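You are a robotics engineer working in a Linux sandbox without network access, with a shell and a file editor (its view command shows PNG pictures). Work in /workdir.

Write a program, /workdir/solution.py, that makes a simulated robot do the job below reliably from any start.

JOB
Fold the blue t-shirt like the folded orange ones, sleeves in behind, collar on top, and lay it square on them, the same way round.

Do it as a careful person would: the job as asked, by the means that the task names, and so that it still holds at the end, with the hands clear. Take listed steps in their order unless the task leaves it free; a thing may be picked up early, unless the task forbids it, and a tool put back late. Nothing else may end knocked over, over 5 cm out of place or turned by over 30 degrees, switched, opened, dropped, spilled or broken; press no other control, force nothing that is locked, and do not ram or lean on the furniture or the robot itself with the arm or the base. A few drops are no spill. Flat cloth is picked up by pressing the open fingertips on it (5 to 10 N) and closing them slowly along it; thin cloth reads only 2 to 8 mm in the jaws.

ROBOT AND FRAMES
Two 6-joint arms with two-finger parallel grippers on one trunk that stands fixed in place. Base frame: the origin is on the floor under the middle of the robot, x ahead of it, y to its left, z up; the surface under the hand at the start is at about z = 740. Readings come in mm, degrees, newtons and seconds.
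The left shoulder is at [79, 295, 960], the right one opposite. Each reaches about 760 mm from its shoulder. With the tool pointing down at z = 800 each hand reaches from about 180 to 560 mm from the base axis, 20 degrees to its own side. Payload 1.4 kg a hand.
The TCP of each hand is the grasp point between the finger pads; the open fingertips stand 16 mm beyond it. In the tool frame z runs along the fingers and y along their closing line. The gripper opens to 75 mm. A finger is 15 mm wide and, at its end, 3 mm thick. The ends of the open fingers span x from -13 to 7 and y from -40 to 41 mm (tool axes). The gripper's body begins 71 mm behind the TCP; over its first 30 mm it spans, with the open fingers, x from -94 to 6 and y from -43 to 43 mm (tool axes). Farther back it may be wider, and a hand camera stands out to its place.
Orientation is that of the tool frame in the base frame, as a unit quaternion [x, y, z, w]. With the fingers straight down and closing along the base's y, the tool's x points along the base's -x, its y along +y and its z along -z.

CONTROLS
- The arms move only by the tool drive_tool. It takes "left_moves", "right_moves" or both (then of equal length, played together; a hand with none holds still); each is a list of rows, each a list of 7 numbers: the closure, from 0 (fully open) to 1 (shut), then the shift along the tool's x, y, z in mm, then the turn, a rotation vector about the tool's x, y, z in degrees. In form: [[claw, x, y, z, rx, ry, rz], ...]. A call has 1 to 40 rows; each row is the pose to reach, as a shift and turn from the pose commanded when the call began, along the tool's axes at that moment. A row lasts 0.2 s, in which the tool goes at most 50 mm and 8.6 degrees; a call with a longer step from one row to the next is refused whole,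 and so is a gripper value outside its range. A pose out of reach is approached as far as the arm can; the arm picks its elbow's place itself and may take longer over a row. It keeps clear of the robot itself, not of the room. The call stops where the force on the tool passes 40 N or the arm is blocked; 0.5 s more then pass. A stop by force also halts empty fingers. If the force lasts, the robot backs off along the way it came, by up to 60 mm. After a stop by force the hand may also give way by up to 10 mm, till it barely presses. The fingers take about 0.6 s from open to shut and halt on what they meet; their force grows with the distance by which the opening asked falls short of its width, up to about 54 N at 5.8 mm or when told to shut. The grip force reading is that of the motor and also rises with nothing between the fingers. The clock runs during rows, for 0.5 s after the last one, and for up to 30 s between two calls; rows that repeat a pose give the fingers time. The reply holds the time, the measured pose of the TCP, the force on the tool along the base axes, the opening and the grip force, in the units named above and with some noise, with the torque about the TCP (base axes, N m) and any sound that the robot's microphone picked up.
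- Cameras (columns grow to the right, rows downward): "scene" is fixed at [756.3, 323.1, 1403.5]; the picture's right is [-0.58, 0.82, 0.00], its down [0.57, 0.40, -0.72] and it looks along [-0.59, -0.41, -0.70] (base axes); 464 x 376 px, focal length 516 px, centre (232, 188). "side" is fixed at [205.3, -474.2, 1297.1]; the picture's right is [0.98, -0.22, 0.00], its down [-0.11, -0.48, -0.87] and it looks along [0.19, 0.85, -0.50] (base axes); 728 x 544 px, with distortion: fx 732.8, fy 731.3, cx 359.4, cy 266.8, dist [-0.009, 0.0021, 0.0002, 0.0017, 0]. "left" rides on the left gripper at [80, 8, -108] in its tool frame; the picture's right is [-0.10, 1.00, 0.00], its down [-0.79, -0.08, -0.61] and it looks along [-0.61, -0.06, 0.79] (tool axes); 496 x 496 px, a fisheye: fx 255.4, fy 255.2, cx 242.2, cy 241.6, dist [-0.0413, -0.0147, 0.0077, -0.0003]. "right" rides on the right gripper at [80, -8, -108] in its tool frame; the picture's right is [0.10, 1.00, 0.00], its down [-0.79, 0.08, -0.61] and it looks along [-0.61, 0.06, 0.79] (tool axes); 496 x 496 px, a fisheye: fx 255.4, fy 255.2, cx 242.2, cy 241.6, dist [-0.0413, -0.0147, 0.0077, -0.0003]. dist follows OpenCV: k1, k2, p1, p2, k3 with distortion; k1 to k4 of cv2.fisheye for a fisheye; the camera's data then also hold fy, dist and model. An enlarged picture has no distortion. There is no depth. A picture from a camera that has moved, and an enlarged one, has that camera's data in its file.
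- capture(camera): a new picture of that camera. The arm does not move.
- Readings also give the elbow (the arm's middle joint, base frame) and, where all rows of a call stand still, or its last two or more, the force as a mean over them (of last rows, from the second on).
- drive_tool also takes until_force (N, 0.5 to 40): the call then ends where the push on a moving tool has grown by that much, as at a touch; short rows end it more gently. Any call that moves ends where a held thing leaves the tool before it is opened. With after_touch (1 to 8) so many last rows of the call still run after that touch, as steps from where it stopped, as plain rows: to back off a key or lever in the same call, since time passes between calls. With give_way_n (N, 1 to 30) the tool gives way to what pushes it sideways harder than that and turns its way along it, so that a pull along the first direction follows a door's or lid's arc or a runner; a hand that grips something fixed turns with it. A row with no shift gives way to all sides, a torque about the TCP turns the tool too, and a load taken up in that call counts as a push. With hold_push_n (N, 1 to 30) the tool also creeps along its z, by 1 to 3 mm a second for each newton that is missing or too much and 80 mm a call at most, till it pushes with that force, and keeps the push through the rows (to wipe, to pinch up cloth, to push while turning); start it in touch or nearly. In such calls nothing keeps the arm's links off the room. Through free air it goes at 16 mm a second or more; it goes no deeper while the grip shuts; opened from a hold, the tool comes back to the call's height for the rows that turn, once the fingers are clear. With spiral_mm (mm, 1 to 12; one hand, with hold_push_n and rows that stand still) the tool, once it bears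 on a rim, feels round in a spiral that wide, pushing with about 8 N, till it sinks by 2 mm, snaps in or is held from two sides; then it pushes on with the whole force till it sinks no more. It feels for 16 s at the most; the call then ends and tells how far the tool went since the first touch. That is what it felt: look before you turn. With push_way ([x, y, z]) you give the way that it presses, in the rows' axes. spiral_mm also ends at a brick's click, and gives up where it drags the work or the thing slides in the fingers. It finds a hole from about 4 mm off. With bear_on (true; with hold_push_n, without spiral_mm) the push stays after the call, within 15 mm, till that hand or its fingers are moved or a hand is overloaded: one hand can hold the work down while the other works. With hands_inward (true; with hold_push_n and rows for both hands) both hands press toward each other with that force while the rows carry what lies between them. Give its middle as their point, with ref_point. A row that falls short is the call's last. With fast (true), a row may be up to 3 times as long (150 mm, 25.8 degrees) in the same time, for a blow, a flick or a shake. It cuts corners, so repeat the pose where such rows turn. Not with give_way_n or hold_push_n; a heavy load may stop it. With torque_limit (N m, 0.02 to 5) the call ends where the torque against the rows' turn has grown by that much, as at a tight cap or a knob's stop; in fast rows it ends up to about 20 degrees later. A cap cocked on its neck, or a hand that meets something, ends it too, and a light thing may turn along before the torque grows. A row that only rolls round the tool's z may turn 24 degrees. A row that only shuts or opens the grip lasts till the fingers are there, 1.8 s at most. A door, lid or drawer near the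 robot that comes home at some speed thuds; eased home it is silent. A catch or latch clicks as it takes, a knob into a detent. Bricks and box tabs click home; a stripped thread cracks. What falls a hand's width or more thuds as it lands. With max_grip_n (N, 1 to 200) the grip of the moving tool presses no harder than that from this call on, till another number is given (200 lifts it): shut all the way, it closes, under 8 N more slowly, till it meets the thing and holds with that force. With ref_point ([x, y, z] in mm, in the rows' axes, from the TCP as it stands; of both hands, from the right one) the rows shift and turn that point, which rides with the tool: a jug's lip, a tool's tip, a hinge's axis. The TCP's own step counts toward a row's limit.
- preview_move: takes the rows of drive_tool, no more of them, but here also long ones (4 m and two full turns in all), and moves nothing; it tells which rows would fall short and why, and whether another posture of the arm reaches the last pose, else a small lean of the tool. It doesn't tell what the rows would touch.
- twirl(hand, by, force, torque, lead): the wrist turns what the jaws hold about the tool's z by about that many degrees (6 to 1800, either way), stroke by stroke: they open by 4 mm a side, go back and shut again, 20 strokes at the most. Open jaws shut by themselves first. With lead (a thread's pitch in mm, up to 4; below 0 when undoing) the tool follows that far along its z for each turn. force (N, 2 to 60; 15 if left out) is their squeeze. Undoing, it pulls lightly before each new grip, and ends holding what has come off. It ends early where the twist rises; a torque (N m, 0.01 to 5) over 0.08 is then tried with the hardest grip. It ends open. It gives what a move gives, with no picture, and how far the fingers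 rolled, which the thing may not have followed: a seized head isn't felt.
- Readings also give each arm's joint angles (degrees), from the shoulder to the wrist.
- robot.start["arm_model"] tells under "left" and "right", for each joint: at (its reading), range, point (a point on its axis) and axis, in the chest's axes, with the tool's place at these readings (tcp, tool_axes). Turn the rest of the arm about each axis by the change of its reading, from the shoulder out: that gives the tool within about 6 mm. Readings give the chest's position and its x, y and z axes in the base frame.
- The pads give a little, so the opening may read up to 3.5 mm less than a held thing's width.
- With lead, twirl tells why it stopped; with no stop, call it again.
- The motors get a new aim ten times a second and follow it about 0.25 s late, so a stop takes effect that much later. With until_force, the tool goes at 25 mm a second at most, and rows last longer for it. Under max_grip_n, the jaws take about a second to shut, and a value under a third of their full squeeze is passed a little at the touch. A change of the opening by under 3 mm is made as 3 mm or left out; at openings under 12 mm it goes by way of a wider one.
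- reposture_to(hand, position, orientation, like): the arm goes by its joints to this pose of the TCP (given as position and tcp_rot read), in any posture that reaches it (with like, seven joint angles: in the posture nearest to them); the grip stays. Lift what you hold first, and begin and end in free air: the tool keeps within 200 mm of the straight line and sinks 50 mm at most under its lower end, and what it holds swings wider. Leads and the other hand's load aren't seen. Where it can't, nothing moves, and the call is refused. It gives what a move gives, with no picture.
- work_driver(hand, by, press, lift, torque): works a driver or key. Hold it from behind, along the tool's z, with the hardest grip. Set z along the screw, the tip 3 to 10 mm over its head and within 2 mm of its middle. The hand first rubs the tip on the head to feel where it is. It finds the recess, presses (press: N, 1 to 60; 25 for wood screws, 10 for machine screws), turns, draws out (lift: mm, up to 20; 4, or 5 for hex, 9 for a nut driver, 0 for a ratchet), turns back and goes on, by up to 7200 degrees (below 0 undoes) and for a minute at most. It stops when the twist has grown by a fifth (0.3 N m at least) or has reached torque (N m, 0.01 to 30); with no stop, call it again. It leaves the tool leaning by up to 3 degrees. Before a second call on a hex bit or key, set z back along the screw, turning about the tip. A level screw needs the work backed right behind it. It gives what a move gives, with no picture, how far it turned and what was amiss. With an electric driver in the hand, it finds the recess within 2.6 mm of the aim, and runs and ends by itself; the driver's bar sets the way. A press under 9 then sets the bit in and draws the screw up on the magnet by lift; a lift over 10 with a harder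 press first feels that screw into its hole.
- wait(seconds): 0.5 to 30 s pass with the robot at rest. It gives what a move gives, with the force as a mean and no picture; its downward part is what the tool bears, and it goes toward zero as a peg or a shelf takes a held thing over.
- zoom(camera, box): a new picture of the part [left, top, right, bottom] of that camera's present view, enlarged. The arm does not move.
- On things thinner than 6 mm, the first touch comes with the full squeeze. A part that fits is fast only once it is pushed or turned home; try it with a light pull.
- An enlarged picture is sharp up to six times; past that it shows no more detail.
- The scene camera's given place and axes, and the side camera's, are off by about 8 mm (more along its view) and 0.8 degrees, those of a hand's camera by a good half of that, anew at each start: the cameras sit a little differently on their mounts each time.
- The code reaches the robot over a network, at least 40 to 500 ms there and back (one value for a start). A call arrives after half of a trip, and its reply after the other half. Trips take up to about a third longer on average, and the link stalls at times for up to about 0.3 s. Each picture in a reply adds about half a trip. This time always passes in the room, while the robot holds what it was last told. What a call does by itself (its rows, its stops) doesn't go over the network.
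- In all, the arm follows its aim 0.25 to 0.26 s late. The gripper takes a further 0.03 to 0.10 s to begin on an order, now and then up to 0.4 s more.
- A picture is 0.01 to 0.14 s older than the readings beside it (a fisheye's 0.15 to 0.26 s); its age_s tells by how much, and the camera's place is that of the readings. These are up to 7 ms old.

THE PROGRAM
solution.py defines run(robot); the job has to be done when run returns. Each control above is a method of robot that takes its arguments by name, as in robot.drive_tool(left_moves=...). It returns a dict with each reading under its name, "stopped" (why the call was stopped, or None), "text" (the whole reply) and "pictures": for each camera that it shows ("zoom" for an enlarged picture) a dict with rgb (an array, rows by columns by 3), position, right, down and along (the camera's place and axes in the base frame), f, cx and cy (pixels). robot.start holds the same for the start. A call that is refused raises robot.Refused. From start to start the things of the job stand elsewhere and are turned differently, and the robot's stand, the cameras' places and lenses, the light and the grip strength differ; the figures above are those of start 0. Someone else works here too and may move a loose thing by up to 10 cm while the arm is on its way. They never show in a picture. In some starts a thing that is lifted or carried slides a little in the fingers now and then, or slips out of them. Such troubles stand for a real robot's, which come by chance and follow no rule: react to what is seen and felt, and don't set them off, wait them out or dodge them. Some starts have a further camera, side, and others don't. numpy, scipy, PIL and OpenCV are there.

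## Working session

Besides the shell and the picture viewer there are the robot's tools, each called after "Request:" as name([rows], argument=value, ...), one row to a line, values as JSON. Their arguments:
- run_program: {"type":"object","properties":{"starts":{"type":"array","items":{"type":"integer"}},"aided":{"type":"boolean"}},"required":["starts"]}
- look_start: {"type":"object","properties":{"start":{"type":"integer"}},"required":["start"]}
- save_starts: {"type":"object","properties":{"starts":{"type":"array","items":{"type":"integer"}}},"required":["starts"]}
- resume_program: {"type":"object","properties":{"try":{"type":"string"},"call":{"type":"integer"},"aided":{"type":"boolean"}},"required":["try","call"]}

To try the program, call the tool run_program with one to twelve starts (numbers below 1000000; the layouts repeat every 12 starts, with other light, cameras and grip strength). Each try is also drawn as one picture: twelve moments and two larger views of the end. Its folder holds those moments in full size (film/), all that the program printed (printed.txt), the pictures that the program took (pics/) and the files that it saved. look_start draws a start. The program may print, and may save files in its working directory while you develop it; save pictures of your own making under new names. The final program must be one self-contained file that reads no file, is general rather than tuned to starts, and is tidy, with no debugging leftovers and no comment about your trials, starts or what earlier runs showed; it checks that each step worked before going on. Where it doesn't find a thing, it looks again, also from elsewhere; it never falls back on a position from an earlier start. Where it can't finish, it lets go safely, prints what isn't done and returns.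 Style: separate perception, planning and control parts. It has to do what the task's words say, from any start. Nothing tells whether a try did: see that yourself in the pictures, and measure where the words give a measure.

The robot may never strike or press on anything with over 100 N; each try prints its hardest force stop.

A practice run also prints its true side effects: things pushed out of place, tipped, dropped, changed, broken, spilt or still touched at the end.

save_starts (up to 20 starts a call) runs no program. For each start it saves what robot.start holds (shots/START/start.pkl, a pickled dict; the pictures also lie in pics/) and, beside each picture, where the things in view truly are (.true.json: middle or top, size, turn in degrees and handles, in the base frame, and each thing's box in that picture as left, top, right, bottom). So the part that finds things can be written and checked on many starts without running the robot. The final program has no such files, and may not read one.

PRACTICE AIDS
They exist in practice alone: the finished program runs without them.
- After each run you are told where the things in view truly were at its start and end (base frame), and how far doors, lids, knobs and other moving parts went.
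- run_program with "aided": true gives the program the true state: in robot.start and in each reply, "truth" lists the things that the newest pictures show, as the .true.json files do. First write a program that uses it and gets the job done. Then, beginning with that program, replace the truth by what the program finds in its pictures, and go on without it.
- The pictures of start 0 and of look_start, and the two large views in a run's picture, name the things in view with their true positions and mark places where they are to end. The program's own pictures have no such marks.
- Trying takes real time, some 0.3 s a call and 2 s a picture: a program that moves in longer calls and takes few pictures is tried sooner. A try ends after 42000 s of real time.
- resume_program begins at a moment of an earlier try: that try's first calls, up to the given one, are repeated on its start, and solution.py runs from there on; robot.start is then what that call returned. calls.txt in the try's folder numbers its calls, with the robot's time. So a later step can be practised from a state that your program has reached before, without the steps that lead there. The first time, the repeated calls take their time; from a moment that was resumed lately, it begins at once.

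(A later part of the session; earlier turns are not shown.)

```bash
cd /workdir && cat src/a_base.py src/d_plan.py
```

```text
"""Fold the blue t-shirt like the orange ones and lay it square on their pile."""
import contextlib
import functools
import itertools
from dataclasses import dataclass, replace

import cv2
import numpy as np
from scipy import ndimage, sparse
from scipy.optimize import least_squares
from scipy.sparse.linalg import spsolve
from scipy.spatial.transform import Rotation

# Lengths are in mm and angles in degrees, in the base frame, unless said otherwise.
HANDS = ("left", "right")
SIDE = {"left": 1.0, "right": -1.0}
OTHER = {"left": "right", "right": "left"}
TABLE_Z = 740.0


class Failure(Exception):
    """A step of the job could not be done."""


# ======================================================================================
# Geometry and the arm's kinematics
# ======================================================================================

def unit(v):
    v = np.asarray(v, float)
    return v / np.maximum(np.linalg.norm(v, axis=-1, keepdims=True), 1e-9)


def norm(v):
    return np.linalg.norm(v, axis=-1)


def heading(angle):
    return np.stack([np.cos(np.radians(angle)), np.sin(np.radians(angle))], -1)


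def bearing(v):
    v = np.asarray(v)
    return np.degrees(np.arctan2(v[..., 1], v[..., 0]))


def wrap(angle, period=360.0):
    return (angle + period / 2) % period - period / 2


def left_of(v):
    return np.stack([-v[..., 1], v[..., 0]], -1)


def at_height(xy, height):
    """The points that lie `height` above the table at xy."""
    xy = np.asarray(xy, float)
    return np.stack(np.broadcast_arrays(xy[..., 0], xy[..., 1], TABLE_Z + height), -1)


def rot_about(axis, angle):
    i, j = (axis + 1) % 3, (axis + 2) % 3
    matrix = np.zeros(np.shape(angle) + (3, 3))
    matrix[..., axis, axis] = 1.0
    matrix[..., i, i] = matrix[..., j, j] = np.cos(np.radians(angle))
    matrix[..., j, i] = np.sin(np.radians(angle))
    matrix[..., i, j] = -matrix[..., j, i]
    return matrix


rot_x, rot_y, rot_z = (functools.partial(rot_about, axis) for axis in range(3))


def rot_vector(vector):
    return cv2.Rodrigues(np.radians(np.asarray(vector, float)))[0]


def turn_between(first, second):
    """Rotation vector from one orientation to another, in the axes of the first."""
    return Rotation.from_matrix(first.T @ second).as_rotvec(degrees=True)


TOOL_DOWN = np.diag([-1.0, 1.0, -1.0])
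FINGERTIP, OPENING = 16.0, 75.0
LINKS = np.array([[20.0, 0, 0], [0, 0, 264.0], [245.0, 0, 60.0], [0, 0, -74.0], [44.0, 0, 166.3 + FINGERTIP]])
JOINT_LOW = np.array([-148.0, -88.0, 33.0, -88.0, 2.0, -118.0])
JOINT_HIGH = np.array([173.0, 118.0, 175.0, 88.0, 178.0, 118.0])
JOINT_STIFFNESS = np.array([80.0, 80.0, 80.0, 10.0, 10.0, 10.0])  # N m per radian

# A hand's pose is six numbers: the fingertips' place, then `yaw`, `tilt` and `lean`. The fingers
# slope by `tilt` toward `yaw` and close across it; with no `lean` both tips are equally high.
YAW, TILT, LEAN = 3, 4, 5


def shoulder(hand):
    return np.array([60.0, 300.0 * SIDE[hand], 960.0])


def axes_of(pose):
    return rot_z(pose[..., YAW]) @ rot_x(pose[..., LEAN]) @ rot_y(-pose[..., TILT]) @ TOOL_DOWN


def outward(hand, places):
    return bearing(np.asarray(places)[..., :2] - shoulder(hand)[:2])


def natural_yaw(hand, place, yaw, limit=180.0):
    """The yaw, give or take full turns, that is nearest to the way the arm points, and at most `limit` off it."""
    return outward(hand, place) + np.clip(wrap(yaw - outward(hand, place)), -limit, limit)


def pose_at(hand, q):
    tip, axes = tool_frame(hand, q)
    yaw, lean, tilt = Rotation.from_matrix(axes @ TOOL_DOWN).as_euler("ZXY", degrees=True)
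    return np.r_[tip, natural_yaw(hand, tip, yaw), -tilt, lean]


def arm_chain(hand, q):
    """Places of shoulder, elbow, forearm end, wrist and fingertips, and the axes of the links that end there."""
    q = np.moveaxis(q, -1, 0)
    axes = [rot_z(-SIDE[hand] * q[0])]
    for angle in (q[1], q[2] - 90, q[3] - 90):
        axes.append(axes[-1] @ rot_y(angle))
    axes.append(axes[-1] @ rot_x(SIDE[hand] * (q[4] - 90)) @ rot_z(SIDE[hand] * q[5]) @ TOOL_DOWN)
    axes = np.stack(axes, -3)
    return shoulder(hand) + np.cumsum((axes @ LINKS[..., None])[..., 0], -2), axes


def tool_frame(hand, q):
    points, axes = arm_chain(hand, q)
    return points[..., -1, :], axes[..., -1, :, :]


def joints_for(hand, pose):
    """Joint angles that give these poses; where the arm is too short, its elbow is overstretched."""
    axes = axes_of(pose)
    wrist = pose[..., :3] - axes @ LINKS[4] - shoulder(hand)
    azimuth = bearing(wrist)
    m = rot_z(-azimuth) @ axes @ TOOL_DOWN
    pitch = np.arctan2(m[..., 0, 2], m[..., 2, 2])
    out = norm(wrist[..., :2]) - LINKS[0, 0] - LINKS[3, 2] * np.sin(pitch)
    up = wrist[..., 2] - LINKS[3, 2] * np.cos(pitch)
    upper_arm, forearm = norm(LINKS[1:3])
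    cosine = (out ** 2 + up ** 2 - upper_arm ** 2 - forearm ** 2) / (2 * upper_arm * forearm)
    bend = np.arccos(np.clip(cosine, -1, 0.99)) - np.clip(2 * (cosine - 0.99), 0, 1.5)
    lean = np.arctan2(out, up) - np.arctan2(forearm * np.sin(bend), upper_arm + forearm * np.cos(bend))
    elbow = bend + np.arctan2(LINKS[2, 2], LINKS[2, 0])
    swing, roll = -np.arcsin(np.clip(m[..., 1, 2], -1, 1)), np.arctan2(m[..., 1, 0], m[..., 1, 1])
    q = np.degrees(np.stack([-np.radians(azimuth), lean, elbow, pitch - lean - elbow, swing, roll], -1))
    return wrap(q * [SIDE[hand], 1, 1, 1, SIDE[hand], SIDE[hand]] + [0, 0, 0, 180, 90, 0])


def joint_margins(q):
    """How many degrees each joint keeps from its ends, and the elbow from being stretched."""
    return np.minimum(q - JOINT_LOW, JOINT_HIGH - q)


def bent_joints(hand, q, offsets):
    """Where the links stand when the motors read q: off by `offsets` and sagging a little."""
    points, _ = arm_chain(hand, q)
    out = (points - shoulder(hand))[:, :2] @ heading(-SIDE[hand] * q[0])
    wrist_load = out[3:].mean()
    sag = [0.0, 0.5e-3 * (out[1] + 2 * wrist_load - 3 * out[0]),
           0.7e-3 * (wrist_load - out[1]), 2.0e-3 * (wrist_load - out[2]), 0.0, 0.0]
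    return q + offsets + sag


def yielding(hand, q, push):
    """By how much the soft joints must be overdriven for the fingertips to push down with `push` (N)."""
    points, axes = arm_chain(hand, q)
    pitch = axes[..., 0, :, 1]
    turns = np.stack([0 * pitch, pitch, pitch, pitch, SIDE[hand] * axes[..., 3, :, 0],
                      -SIDE[hand] * axes[..., 4, :, 2]], -2)
    levers = points[..., 4:, :] - points[..., [0, 0, 1, 2, 3, 3], :]
    return np.degrees((np.cross(levers, [0, 0, -push]) * turns).sum(-1) / 1000.0 / JOINT_STIFFNESS)


# ======================================================================================
# Planning: where the arms can be, and routes for both of them
# ======================================================================================

SHELF_LOW, SHELF_HIGH = np.array([-200.0, -437.0, 600.0]), np.array([163.0, 437.0, 862.0])
MAST, MAST_RADIUS, UPPER_ARM_RADIUS = np.array([-40.0, 0.0]), 27.0, 48.0
# Balls that wrap an arm: the link that carries each, its place from that link's end, and its radius.
BALLS = np.array([[1, 0, 0, 0, 51], [2, -200, 0, -8, 34], [2, -155, -10, -3, 32], [2, -101, -5, 4, 27],
                  [2, -51, -11, -1, 27], [2, 12, -10, -3, 42], [3, 2, 3, -7, 38], [3, 64, 5, -1, 42],
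                  [4, -10, 42, -76, 20], [4, -10, -51, -68, 16], [4, -88, 35, -84, 12], [4, -88, -52, -78, 12],
                  [4, -40, 0, -121, 30], [4, 33, 0, -123, 12], [4, 83, 8, -130, 18],
                  [4, -2, 35, -15, 12], [4, -7, -34, -18, 14]], float)
ABOVE_FINGERS = slice(0, -2)
BERTH = BALLS[:, 4] + np.r_[18, 8, 8, 8, 8, np.zeros(len(BALLS) - 5)]  # elbow and forearm need more from the other arm
CLOSE_GAP = 170.0  # hands nearer to each other than this have to slope apart
PINCH_FORCE = 7.0


class Unreachable(Failure):
    """The arms cannot go where a plan wants them."""


def arm_balls(hand, q):
    points, axes = arm_chain(hand, q)
    links, places = BALLS[:, 0].astype(int), BALLS[:, 1:4] * [1, SIDE[hand], 1]
    return points[..., links, :] + (axes[..., links, :, :] @ places[..., None])[..., 0]


def body_gap(hand, balls):
    """How far an arm keeps from the shelf that carries it, from the mast and from its own upper arm."""
    shelf = norm(np.maximum(np.maximum(SHELF_LOW - balls, balls - SHELF_HIGH), 0))
    gaps = np.minimum(shelf, norm(balls[..., :2] - MAST) - MAST_RADIUS)
    out, way = balls - shoulder(hand), balls[..., :1, :] - shoulder(hand)
    share = np.clip((out * way).sum(-1) / (way * way).sum(-1), -0.4, 1)
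    own = np.where(BALLS[:, 0] > 2, norm(out - share[..., None] * way) - UPPER_ARM_RADIUS, np.inf)
    return (np.minimum(gaps, own) - BALLS[:, 4]).min(-1)


def arms_gap(left, right):
    squares = ((left ** 2).sum(-1)[..., :, None] + (right ** 2).sum(-1)[..., None, :]
               - 2 * left @ np.swapaxes(right, -1, -2))
    return (np.sqrt(np.maximum(squares, 0)) - BERTH[:, None] - BERTH).min((-1, -2))


def lean_share(height):
    """How much of a slope may go into leaning: none for a pinch, little near the table."""
    return np.clip(height / 120, 0.3, 1.0) if height else 0.0


def sloping(hand, points, yaws, slopes, share):
    """Poses whose fingers slope away from the shoulder."""
    off = np.radians(outward(hand, points) - yaws)
    tilts = slopes * (np.cos(off) if share else 1.0)
    return np.stack(np.broadcast_arrays(*np.moveaxis(points, -1, 0), yaws, tilts, share * slopes * np.sin(off)), -1)


@dataclass
class Stance:
    """Poses of a hand at one place, with what each costs and the balls round the arm as it touches and as it presses."""
    poses: np.ndarray
    costs: np.ndarray
    balls: np.ndarray


class Space:
    """Tells how much room the arms have: in their joints, from the robot, the table and the pile."""

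    def __init__(self, calibration, pile=None):
        self.calibration, self.pile = calibration, pile

    def room(self, hand, poses, push=0.0):
        """Margins of one arm, scaled so that 0 is just enough and 5 is ample, and the balls round it."""
        joints = joints_for(hand, poses)
        readings = joints - self.calibration.errors[hand][:6]
        if push:
            joints = readings = readings + yielding(hand, joints, push)
        balls = arm_balls(hand, (joints + readings) / 2)
        below = balls[..., 2] - TABLE_Z + 8 * push
        if self.pile:
            below = np.minimum(below, np.maximum(below - PILE_HEIGHT, self.pile.outside(balls)))
        gaps = [(body_gap(hand, arm_balls(hand, readings)) - 4) / 2,
                ((below - BALLS[:, 4])[..., ABOVE_FINGERS].min(-1) - 4) / 2]
        return np.concatenate([joint_margins(readings) - 2, np.stack(gaps, -1)], -1), balls

    def margins(self, poses):
        """All margins for poses of both hands, which stand side by side in the last axis but one."""
        (left, left_balls), (right, right_balls) = (self.room(hand, poses[..., i, :]) for i, hand in enumerate(HANDS))
        return np.concatenate([left, right, (arms_gap(left_balls, right_balls)[..., None] - 6) / 4], -1)

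    def ground(self, place):
        return PILE_HEIGHT if self.pile and self.pile.outside(place) < 5 else 0.0

    def settle(self, hand, place, height, yaw):
        """The pose at this place and yaw that slopes just enough to leave the arm room."""
        slopes = np.arange(0.0, 86.0, 5.0)
        poses = sloping(hand, at_height(place, height), natural_yaw(hand, place, yaw), slopes, lean_share(height))
        return poses[np.argmax(np.minimum(self.room(hand, poses)[0].min(-1), 9) - slopes / 30)]

    def settle_both(self, places, height, yaws, held_tilts):
        """Likewise for two hands so near that they could meet. A change of tilt wrings the cloth; a lean only bends it."""
        tilts, leans = (a.ravel() for a in np.meshgrid(np.arange(-50.0, 81, 5), lean_share(height) * np.arange(-70.0, 71, 7)))
        stances = []
        for hand, place, yaw, held in zip(HANDS, places, yaws, held_tilts):
            poses = np.stack(np.broadcast_arrays(*at_height(place, height), yaw, tilts, leans), -1)
            margins, balls = self.room(hand, poses)
            costs = ((tilts - held) / 40) ** 2 + (leans / 70) ** 2 + (np.maximum(7 - margins.min(-1), 0) / 3) ** 2
            best = np.argsort(costs)[:130]
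            stances.append(Stance(poses[best], costs[best], balls[best]))
        left, right = stances
        costs = left.costs[:, None] + right.costs + (np.maximum(36 - arms_gap(left.balls[:, None], right.balls), 0) / 14) ** 2
        i, j = np.unravel_index(costs.argmin(), costs.shape)
        return {"left": left.poses[i], "right": right.poses[j]}

    def stance(self, hand, place, closing, play, wish=None, slide=(0.0, 0.0), tilt=0.0):
        """The ways to pinch at `place`, closing within `play` of `closing`; those near the yaw `wish` and `tilt` cost less."""
        senses, turns, tilts = (a.ravel() for a in np.meshgrid([-90, 90], np.linspace(-play, play, 2 * (play // 10) + 1),
                                                               np.arange(0, 46, 5.0)))
        ground = self.ground(place)
        poses = sloping(hand, at_height(place, ground), natural_yaw(hand, place, closing + senses + turns), 0, 0)
        poses[:, TILT] = tilts
        (free, balls), (pressed, pressed_balls) = self.room(hand, poses), self.room(hand, poses, PINCH_FORCE)
        least = np.minimum(free, pressed).min(-1)
        if any(slide):
            least = np.minimum(least, self.room(hand, poses - np.r_[slide, 0, 0, 0, 0])[0].min(-1))
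        if self.pile and not ground:
            least = np.minimum(least, (self.pile.outside(balls[:, -2:]).min(-1) - 14) / 2)
        costs = abs(tilts - tilt) / 45 + (turns / (play + 10)) ** 2 + np.maximum(6 - least, 0) / 4
        if wish is not None:
            costs += np.clip(abs(wrap(poses[:, YAW] - wish)) - play, 0, 70) / 40
        good = np.nonzero(least > 1.5)[0]
        good = good[np.argsort(costs[good])[:80]]
        return Stance(poses[good], costs[good], np.stack([balls[good], pressed_balls[good]], 1))

    def together(self, places, closings, play, wishes=(None, None), slide=(0.0, 0.0), tilts=(0.0, 0.0)):
        """The cost and the poses of the best way for both hands to pinch at once; no poses if there is none."""
        left, right = (self.stance(*asked, play, wish, slide, tilt)
                       for *asked, wish, tilt in zip(HANDS, places, closings, wishes, tilts))
        gaps = arms_gap(left.balls[:, None, :, None], right.balls[:, None]).min((-1, -2))
        costs = np.where(gaps > 7, left.costs[:, None] + right.costs + np.maximum(25 - gaps, 0) / 12, np.inf)
        if not np.isfinite(costs).any():
            return np.inf, None
        i, j = np.unravel_index(costs.argmin(), costs.shape)
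        return costs[i, j], {"left": left.poses[i], "right": right.poses[j]}


class Reach:
    """A table of the room that an arm has, by place and direction, in the best of some poses."""

    GRID, STEP = Grid((-210, -1020), (840, 1050), 30.0), 15.0

    def __init__(self, space, hand, poses_for, push=0.0):
        ways = np.arange(0.0, 360.0 + self.STEP, self.STEP)
        near = abs(norm(self.GRID.points - shoulder(hand)[:2]) - 480) < 350
        self.table = np.full((*self.GRID.shape, len(ways)), -30.0)
        for poses in poses_for(self.GRID.points[near][:, None], ways):
            self.table[near] = np.maximum(self.table[near], space.room(hand, poses, push)[0].min(-1))

    def cost(self, places, *ways):
        """Nothing where the arm has ample room in one of these directions, and much where it has none."""
        cells = np.moveaxis(self.GRID.to_cells(np.atleast_2d(places)), -1, 0)[::-1]
        margin = np.max([ndimage.map_coordinates(self.table, np.broadcast_arrays(*cells, way % 360 / self.STEP),
                                                 order=1, mode="nearest") for way in ways], 0)
        return np.maximum(6 - margin, 0) / 5 + 1.5 * np.clip(2.5 - margin, 0, 12)


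@functools.lru_cache(None)
def holding_reach(calibration, hand, height):
    """The reach, by yaw, of a hand that holds cloth at this height or pinches it on the table."""
    def poses_for(places, yaws):
        for slope in (0.0, 15.0, 30.0, 45.0, 60.0) if height < 100 else (40.0, 60.0, 80.0):
            yield sloping(hand, at_height(places, height), yaws, slope, lean_share(height))

    return Reach(Space(calibration), hand, poses_for, 0.0 if height else PINCH_FORCE)


ROW_SECONDS = 0.2
TURN_SPEED, LADEN_TURN_SPEED = 100.0, 60.0  # degrees per second; the soft wrists trail in quick turns


def lifted(pose, by):
    return pose + [0, 0, by, 0, 0, 0]


def placed(pose, place, height):
    return np.r_[at_height(place, height), pose[3:]]


@dataclass
class Row:
    """Both hands' poses, openings and downward pushes at the end of one row of the drive."""
    poses: np.ndarray
    widths: np.ndarray
    pushes: np.ndarray


class Route:
    """A path of both hands, put together leg by leg; `rows` bends it to where the arms can be."""

    def __init__(self, space, start):
        self.space = space
        self.wish, self.slack, self.legs = [start.poses], [np.zeros((2, 6))], []
        self.widths, self.pushes = start.widths.copy(), np.zeros(2)

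    def end(self, hand):
        return self.wish[-1][HANDS.index(hand)]

    def jaws(self, hands, width, push=0.0):
        """The opening and the push for the legs that follow."""
        for hand in hands:
            self.widths[HANDS.index(hand)], self.pushes[HANDS.index(hand)] = width, push

    def move(self, goals, speed=300.0, exact=False):
        """Straight to `goals`, in one row at least; the turn of the tools may give unless `exact`."""
        start = self.wish[-1]
        goal = np.array([goals.get(hand, self.end(hand)) for hand in HANDS])
        count = int(max(norm(goal[:, :3] - start[:, :3]).max() / 40, abs(goal - start)[:, 3:].max() / 12)) + 1
        for poses in np.linspace(start, goal, count + 1)[1:]:
            self.wish.append(poses)
            self.slack.append(np.array([self._slack(pose, width, push > 0 or (exact and hand in goals))
                                        for hand, pose, width, push in zip(HANDS, poses, self.widths, self.pushes)]))
        self.legs.append((len(self.wish) - 1 - count, len(self.wish), speed, self.widths.copy(), self.pushes.copy()))

    def shift(self, hands, by, speed=300.0, exact=False):
        self.move({hand: self.end(hand) + np.r_[by, 0, 0, 0] for hand in hands}, speed, exact)

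    def pause(self, rows):
        for _ in range(rows):
            self.legs.append((len(self.wish) - 1, len(self.wish), 1.0, self.widths.copy(), self.pushes.copy()))

    @staticmethod
    def _slack(pose, width, exact):
        """How far a pose may stray: a hand that holds cloth keeps its place, a low one its level."""
        if exact:
            return np.zeros(6)
        aloft = np.clip((pose[2] - TABLE_Z - 20) / 120, 0, 1)
        shift = 30.0 * max(aloft - 0.6, 0) / 0.4 if width > 0 else 0.0
        return np.array([shift, shift, shift / 2, 6 + 9 * aloft, 8 + 14 * aloft, 0.5 + 20 * aloft])

    def _bend(self):
        """The poses nearest to the wished ones that leave the arms room, changing smoothly."""
        wish, slack = np.array(self.wish), np.array(self.slack)
        count = len(wish)
        steps = sparse.kron(sparse.diags([1.0, -1.0], [0, 1], (count - 1, count)), sparse.eye(12))
        steps = steps @ sparse.diags((slack / [8, 8, 8, 5, 5, 5]).ravel())
        keep = sparse.eye(12 * count) + steps.T @ steps
        probes = np.r_[np.zeros((1, 12)), 0.01 * np.eye(12)].reshape(13, 1, 2, 6)
        x, best = np.zeros_like(wish), (-np.inf, wish)
        for attempt in range(24):
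            margins = self.space.margins(wish + slack * (x + probes))
            least = margins[0][slack.any((1, 2))].min(initial=9.0)
            best = max(best, (least, wish + slack * x), key=lambda found: found[0])
            if least > 3.5 or (attempt > 9 and best[0] > 1.5):
                break
            wants = 1.5 * np.logaddexp(0, 5 - margins)
            slopes = np.moveaxis(wants[1:] - wants[0], 0, -1) / 0.01
            blocks = np.swapaxes(slopes, 1, 2) @ slopes
            curvature = keep + sparse.bsr_matrix((blocks, np.arange(count), np.arange(count + 1)))
            step = spsolve(curvature.tocsc(), keep @ x.ravel() + (slopes * wants[0][..., None]).sum(1).ravel())
            x -= np.clip(step.reshape(x.shape), -0.8, 0.8) * (1.0 if attempt < 6 else 0.5)
        return best

    def possible(self):
        return self._bend()[0] > 0.5

    def rows(self):
        least, poses = self._bend()
        if least < 0:
            raise Unreachable("the arms have no room for this move")
        rows = []
        for first, end, speed, widths, pushes in self.legs:
            leg = poses[first:end]
            steps = np.diff(leg, axis=0)
            turn_speed = TURN_SPEED if widths.any() or norm(leg[0, 0, :3] - leg[0, 1, :3]) > CLOSE_GAP else LADEN_TURN_SPEED
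            seconds = np.maximum(norm(steps[..., :3]) / speed, norm(steps[..., 3:]) / turn_speed).max(-1, initial=1e-6)
            clock = np.r_[0.0, np.cumsum(seconds)]
            for moment in np.linspace(0, clock[-1], int(clock[-1] / ROW_SECONDS) + 2)[1:]:
                pose = [np.interp(moment, clock, track) for track in leg.reshape(-1, 12).T]
                rows.append(Row(np.reshape(pose, (2, 6)), widths, pushes))
        return rows
```

```bash
cd /workdir && cat src/e_legs.py
```

```text
# ======================================================================================
# Planning: the legs of looking, pinching, carrying and letting go
# ======================================================================================

QUICK, BRISK, GENTLE, CREEP = 470.0, 235.0, 120.0, 47.0  # mm per second
WIDE, NARROW = 75.0, 55.0  # openings for pinching a corner and a fold
GRIP = NARROW / 2  # cloth that a pinch takes up on either side
RUN_UP = 32.0  # how far from the pile a pushing hand comes down
TAUT = 10.0  # by so much the soft arms are told to spread beyond the cloth between them
FOLDED_LENGTH = 241.0
HALF_HANG = FOLDED_LENGTH - GRIP
SWEEP = [(25, -15, 80, 85, 90, 0), (5, -10, 85, 80, 70, 35), (10, 30, 60, 72, 90, -35), (-10, 15, 95, 55, 110, 0),
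         (-60, -14, 85, 85, 90, -15), (35, 5, 85, 78, 100, 20)]  # joint angles from which to see the whole table


def survey_pose(hand, target):
    """High up and tipped so that the hand's camera has a clear view of the table toward `target`."""
    turn = min(-SIDE[hand] * outward(hand, target), 34.0)
    return pose_at(hand, np.array([turn, -16.0, 85.0, 85.0, 90.0, 0.0]))


def parked(hand):
    """Out of the other arm's way."""
    return survey_pose(hand, shoulder(hand)[:2] + heading(15 * SIDE[hand]))


def overlook_pose(space, hand, target):
    """The pose from which the hand's camera sees all round `target` clear of the fingers, and most steeply."""
    way = outward(hand, target)
    radii, heights, tilts = (a.ravel() for a in np.meshgrid(np.arange(150, 620, 25), np.arange(180, 470, 40),
                                                            np.arange(0, 61, 10)))
    poses = sloping(hand, at_height(shoulder(hand)[:2] + radii[:, None] * heading(way), heights), way, tilts, 0)
    (seat, lens), axes = space.calibration.mounts[hand], axes_of(poses)
    lenses = (poses[:, :3] + axes @ seat)[:, None]
    rays = at_height(Rectangle(target, way, 350, 350).corners(), PILE_HEIGHT) - lenses
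    seen = rays @ axes @ lens
    down = np.degrees(np.arctan2(seen[..., 1], seen[..., 2]))
    at_shelf = lenses + rays * (SHELF_HIGH[2] - lenses[..., 2:]) / rays[..., 2:]
    behind_shelf = np.minimum(SHELF_HIGH - at_shelf, at_shelf - SHELF_LOW)[..., :2].min(-1)
    costs = (np.maximum(abs(down + 28) - 20, 0).max(1) + 10 * unit(rays.mean(1))[:, 2]
             + np.maximum(behind_shelf, 0).max(1) / 4 + np.maximum(6 - space.room(hand, poses)[0].min(-1), 0) ** 2)
    return poses[costs.argmin()]


@dataclass
class Span:
    """The line between the hands, or many such: its middle, the way it faces, its length and the hands' yaws on it."""
    middle: np.ndarray
    angle: float
    gap: float
    yaws: tuple = (0.0, 0.0)
    limit: float = 105.0  # how far a hand's yaw follows the line, from the way its arm points
    floor: float = 0.0  # the height of what lies under it
    tilts: tuple = (0.0, 0.0)  # of the hands, as they pinched
    toe: float = 0.0  # by so much more the fingers slope toward each other aloft, which keeps the cloth from flaring

    @classmethod
    def between(cls, left, right):
        return cls((left + right) / 2, bearing(left - right) - 90, norm(left - right))

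    @classmethod
    def held_by(cls, poses):
        span = cls.between(*(poses[hand][:2] for hand in HANDS))
        return replace(span, yaws=tuple(poses[hand][YAW] - span.angle for hand in HANDS),
                       tilts=tuple(poses[hand][TILT] for hand in HANDS))

    def place(self, hand, ahead=0.0):
        out = heading(self.angle)
        return self.middle + ahead * out + SIDE[hand] * self.gap / 2 * left_of(out)

    def moved(self, ahead=0.0, wider=0.0):
        return replace(self, middle=self.middle + ahead * heading(self.angle), gap=self.gap + wider)

    def pick(self, index):
        return replace(self, middle=self.middle[index], angle=self.angle[index])

    def poses(self, space, height):
        places = [self.place(hand) for hand in HANDS]
        yaws = [natural_yaw(hand, place, self.angle + yaw, self.limit) for hand, place, yaw in zip(HANDS, places, self.yaws)]
        if self.gap < CLOSE_GAP:
            toes = self.toe * np.clip((height - 50) / 110, 0, 1) * np.sin(np.radians(self.yaws)) * [-1, 1]
            return space.settle_both(places, self.floor + height, yaws, self.tilts + toes)
        return {hand: space.settle(hand, place, self.floor + height, yaw) for hand, place, yaw in zip(HANDS, places, yaws)}


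def withdrawn(hand, pose, rise):
    """Higher by `rise`, and nearer to the shoulder if the arm is stretched."""
    out = pose[:2] - shoulder(hand)[:2]
    return pose + np.r_[-unit(out) * np.clip(norm(out) - 480, 0, rise), rise, 0, 0, 0]


def add_touch(route, poses, width, hover=100.0):
    """Down onto the cloth with open jaws, and press."""
    route.jaws(poses, width)
    route.move({hand: lifted(pose, hover) for hand, pose in poses.items()}, QUICK)
    route.move({hand: lifted(pose, 30) for hand, pose in poses.items()}, BRISK)
    route.move(poses, CREEP, exact=True)
    for share in (0.5, 1.0):
        route.jaws(poses, width, share * PINCH_FORCE)
        route.pause(1)


def add_pinch(route, poses, width, slide=(0.0, 0.0)):
    """Press and shut, sliding by `slide` to end at the poses. A hand that reaches over the other comes down first."""
    slide = np.r_[slide, 0, 0, 0, 0]
    starts = {hand: pose - slide for hand, pose in poses.items()}
    if len(poses) > 1 and arms_gap(*(route.space.room(hand, starts[hand])[1] for hand in HANDS)) < 45:
        near, far = sorted(HANDS, key=lambda hand: poses[hand][0])
        aside = starts[near] + [-10, 120 * SIDE[near], 0, 0, 0, 0]
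        route.jaws(HANDS, width)
        route.move({near: lifted(aside, 130), far: lifted(starts[far], 150)}, QUICK)
        route.move({near: lifted(aside, 60), far: lifted(starts[far], 100)}, BRISK)
        add_touch(route, {far: starts[far]}, width)
        add_touch(route, {near: starts[near]}, width, 45.0)
    else:
        add_touch(route, starts, width)
    for step in range(5):
        route.jaws(poses, width * (1 - step / 4), PINCH_FORCE + 0.5 * (step % 2))
        route.move({hand: pose + slide * min(step + 1, 4) / 4 for hand, pose in starts.items()}, exact=True)
    route.pause(1)
    route.jaws(poses, 0.0)


def add_lift(route, height, wider=-4.0, toe=0.0):
    """Straight up with what both hands have pinched."""
    route.shift(HANDS, [0, 0, 60], BRISK)
    held = replace(Span.held_by({hand: route.end(hand) for hand in HANDS}), limit=180.0, toe=toe)
    route.move(held.moved(wider=wider).poses(route.space, height), BRISK)


def add_carry(route, span, height, speed):
    """Bring what both hands have lifted to `span`, turning it on the way."""
    start, low = Span.held_by({hand: route.end(hand) for hand in HANDS}), route.end("left")[2] - TABLE_Z
    end = Span.held_by(span.poses(route.space, height))
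    turn = wrap(end.angle - start.angle)
    rolls = np.add(end.yaws, end.angle) - np.add(start.yaws, start.angle) - turn
    for share in (0.25, 0.5, 0.75, 1.0):
        now = Span(start.middle + share * (span.middle - start.middle), start.angle + share * turn,
                   span.gap, start.yaws + share * rolls, 180.0, 0.0, start.tilts + share * np.subtract(end.tilts, start.tilts))
        route.move(now.poses(route.space, low + (span.floor + height - low) * min(1.5 * share, 1)), speed)


def add_shakes(route, span, height, count=2):
    here = span.poses(route.space, height)
    for ahead in (55, -55) * count:
        route.move({hand: placed(here[hand], span.place(hand, ahead), height) for hand in HANDS}, 600.0)


def add_lay(route, span, travel, hang, rest, clearance=40.0):
    """Let the hanging cloth's end touch down `travel` ahead of `span`, draw it out from there and let go."""
    way = np.sign(travel)
    route.move(span.moved(travel).poses(route.space, hang + clearance), 1.5 * BRISK)
    route.pause(2)
    for ahead, height, speed in ((travel, hang, 200), (travel - 80 * way, hang - 50, 200), (55 * way, 50, 215), (0, rest, GENTLE)):
        route.move(span.moved(ahead).poses(route.space, height), speed)
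    add_release(route, HANDS, -way * heading(span.angle))


def add_tuck(route, span, way):
    """Raise the pinched fold toward the body, which lies `way` of it, till the wing hangs; then lay it on the wing."""
    for ahead, height, speed in ((23, 75, BRISK), (73, 140, BRISK), (154, 176, BRISK), (154, 176, 0), (154, 136, BRISK),
                                 (48, 48, 190), (-2, 10, GENTLE)):
        if speed:
            route.move(span.moved(way * ahead, 12).poses(route.space, height), speed)
        else:
            route.pause(2)
    add_release(route, HANDS, -way * heading(span.angle))


def add_halving(route, lay):
    """Lift the strip by its middle and lay it down doubled."""
    add_lift(route, HALF_HANG - 10, TAUT, lay.span.toe)
    add_carry(route, lay.span.moved(lay.travel), HALF_HANG + 40, BRISK)
    add_lay(route, lay.span, lay.travel, HALF_HANG, 15)


def add_stacking(route, held, lay, hang):
    """Peel the folded shirt off the table by its fold, and lay it on the pile, its collar first."""
    for ahead, height in ((15, 55), (70, 130), (130, hang - 15)):
        route.move(held.moved(ahead, TAUT).poses(route.space, height), BRISK)
    add_carry(route, lay.span.moved(lay.travel - 20), hang + 25, BRISK)
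    add_lay(route, lay.span, lay.travel, hang, 15, 15)


def backed(pose):
    """The pose of a shoving hand before it meets the pile."""
    return pose + np.concatenate([RUN_UP * heading(pose[..., YAW]), 0 * pose[..., 2:]], -1)


def add_probe(route, hand, pose, width):
    """One hand comes down beside the pile and presses on the table."""
    route.jaws([hand], width)
    route.move({hand: route.space.settle(hand, pose[:2], 130, pose[YAW]), OTHER[hand]: parked(OTHER[hand])}, QUICK)
    add_touch(route, {hand: pose}, width, 45.0)


def add_shove(route, hand, poses):
    """The fingers skim the table, push the pile's lowest shirt through the poses and draw back."""
    route.move({hand: backed(poses[0])}, CREEP, exact=True)
    for pose in poses:
        route.move({hand: pose}, 70.0, exact=True)
    route.pause(2)
    last = backed(poses[-1]) + [0, 0, 0, 0, 6, 0]
    route.move({hand: lifted(last, 10)}, GENTLE)
    route.move({hand: route.space.settle(hand, last[:2], 130, last[YAW])}, BRISK)


def add_tow(route, hand, stops):
    """Draw the pinched edge through `stops`, each a place, a height and the way in which the edge then leads."""
    yaw = route.end(hand)[YAW] - stops[0][2]
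    for place, height, way in stops[1:]:
        route.move({hand: route.space.settle(hand, place, height, natural_yaw(hand, place, yaw + way, 105))}, 140.0)
    add_release(route, [hand], heading(stops[-1][2]))


def add_release(route, hands, away, width=40.0, sweep=35.0):
    """Open so that the inner finger stays put, and stroke the held edge down with it."""
    for opening, slide in ((0.0, width / 4), (width / 2, width / 4), (width, 0.0)):
        route.jaws(hands, opening)
        route.shift(hands, np.r_[slide * away, 0])
    route.shift(hands, np.r_[sweep * away, 0], 2 * CREEP)
    route.shift(hands, [0, 0, 30], BRISK)
    route.move({hand: withdrawn(hand, route.end(hand), 60) for hand in hands}, 1.5 * BRISK)


def add_lowering(route, hand, span):
    """One hand, alone with the hanging shirt, draws it down along the span so that each hand can reach one end."""
    route.jaws([OTHER[hand]], OPENING)
    route.move({OTHER[hand]: parked(OTHER[hand])}, QUICK)
    far, near = span.place(OTHER[hand], 70), span.place(hand, 70)
    for place, height, speed in ((route.end(hand)[:2], 400, BRISK), (far, 470, BRISK), (far, 400, BRISK),
                                 (near + 40 * unit(far - near), 60, BRISK), (near, 25, GENTLE)):
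        out = place - shoulder(hand)[:2]
        place = shoulder(hand)[:2] + unit(out) * np.clip(norm(out), 280, 590)
        route.move({hand: route.space.settle(hand, place, height, natural_yaw(hand, place, route.end(hand)[YAW], 30))}, speed)
    route.jaws([hand], OPENING)
    route.pause(2)
    route.move({hand: withdrawn(hand, route.end(hand), 100)}, BRISK)
```

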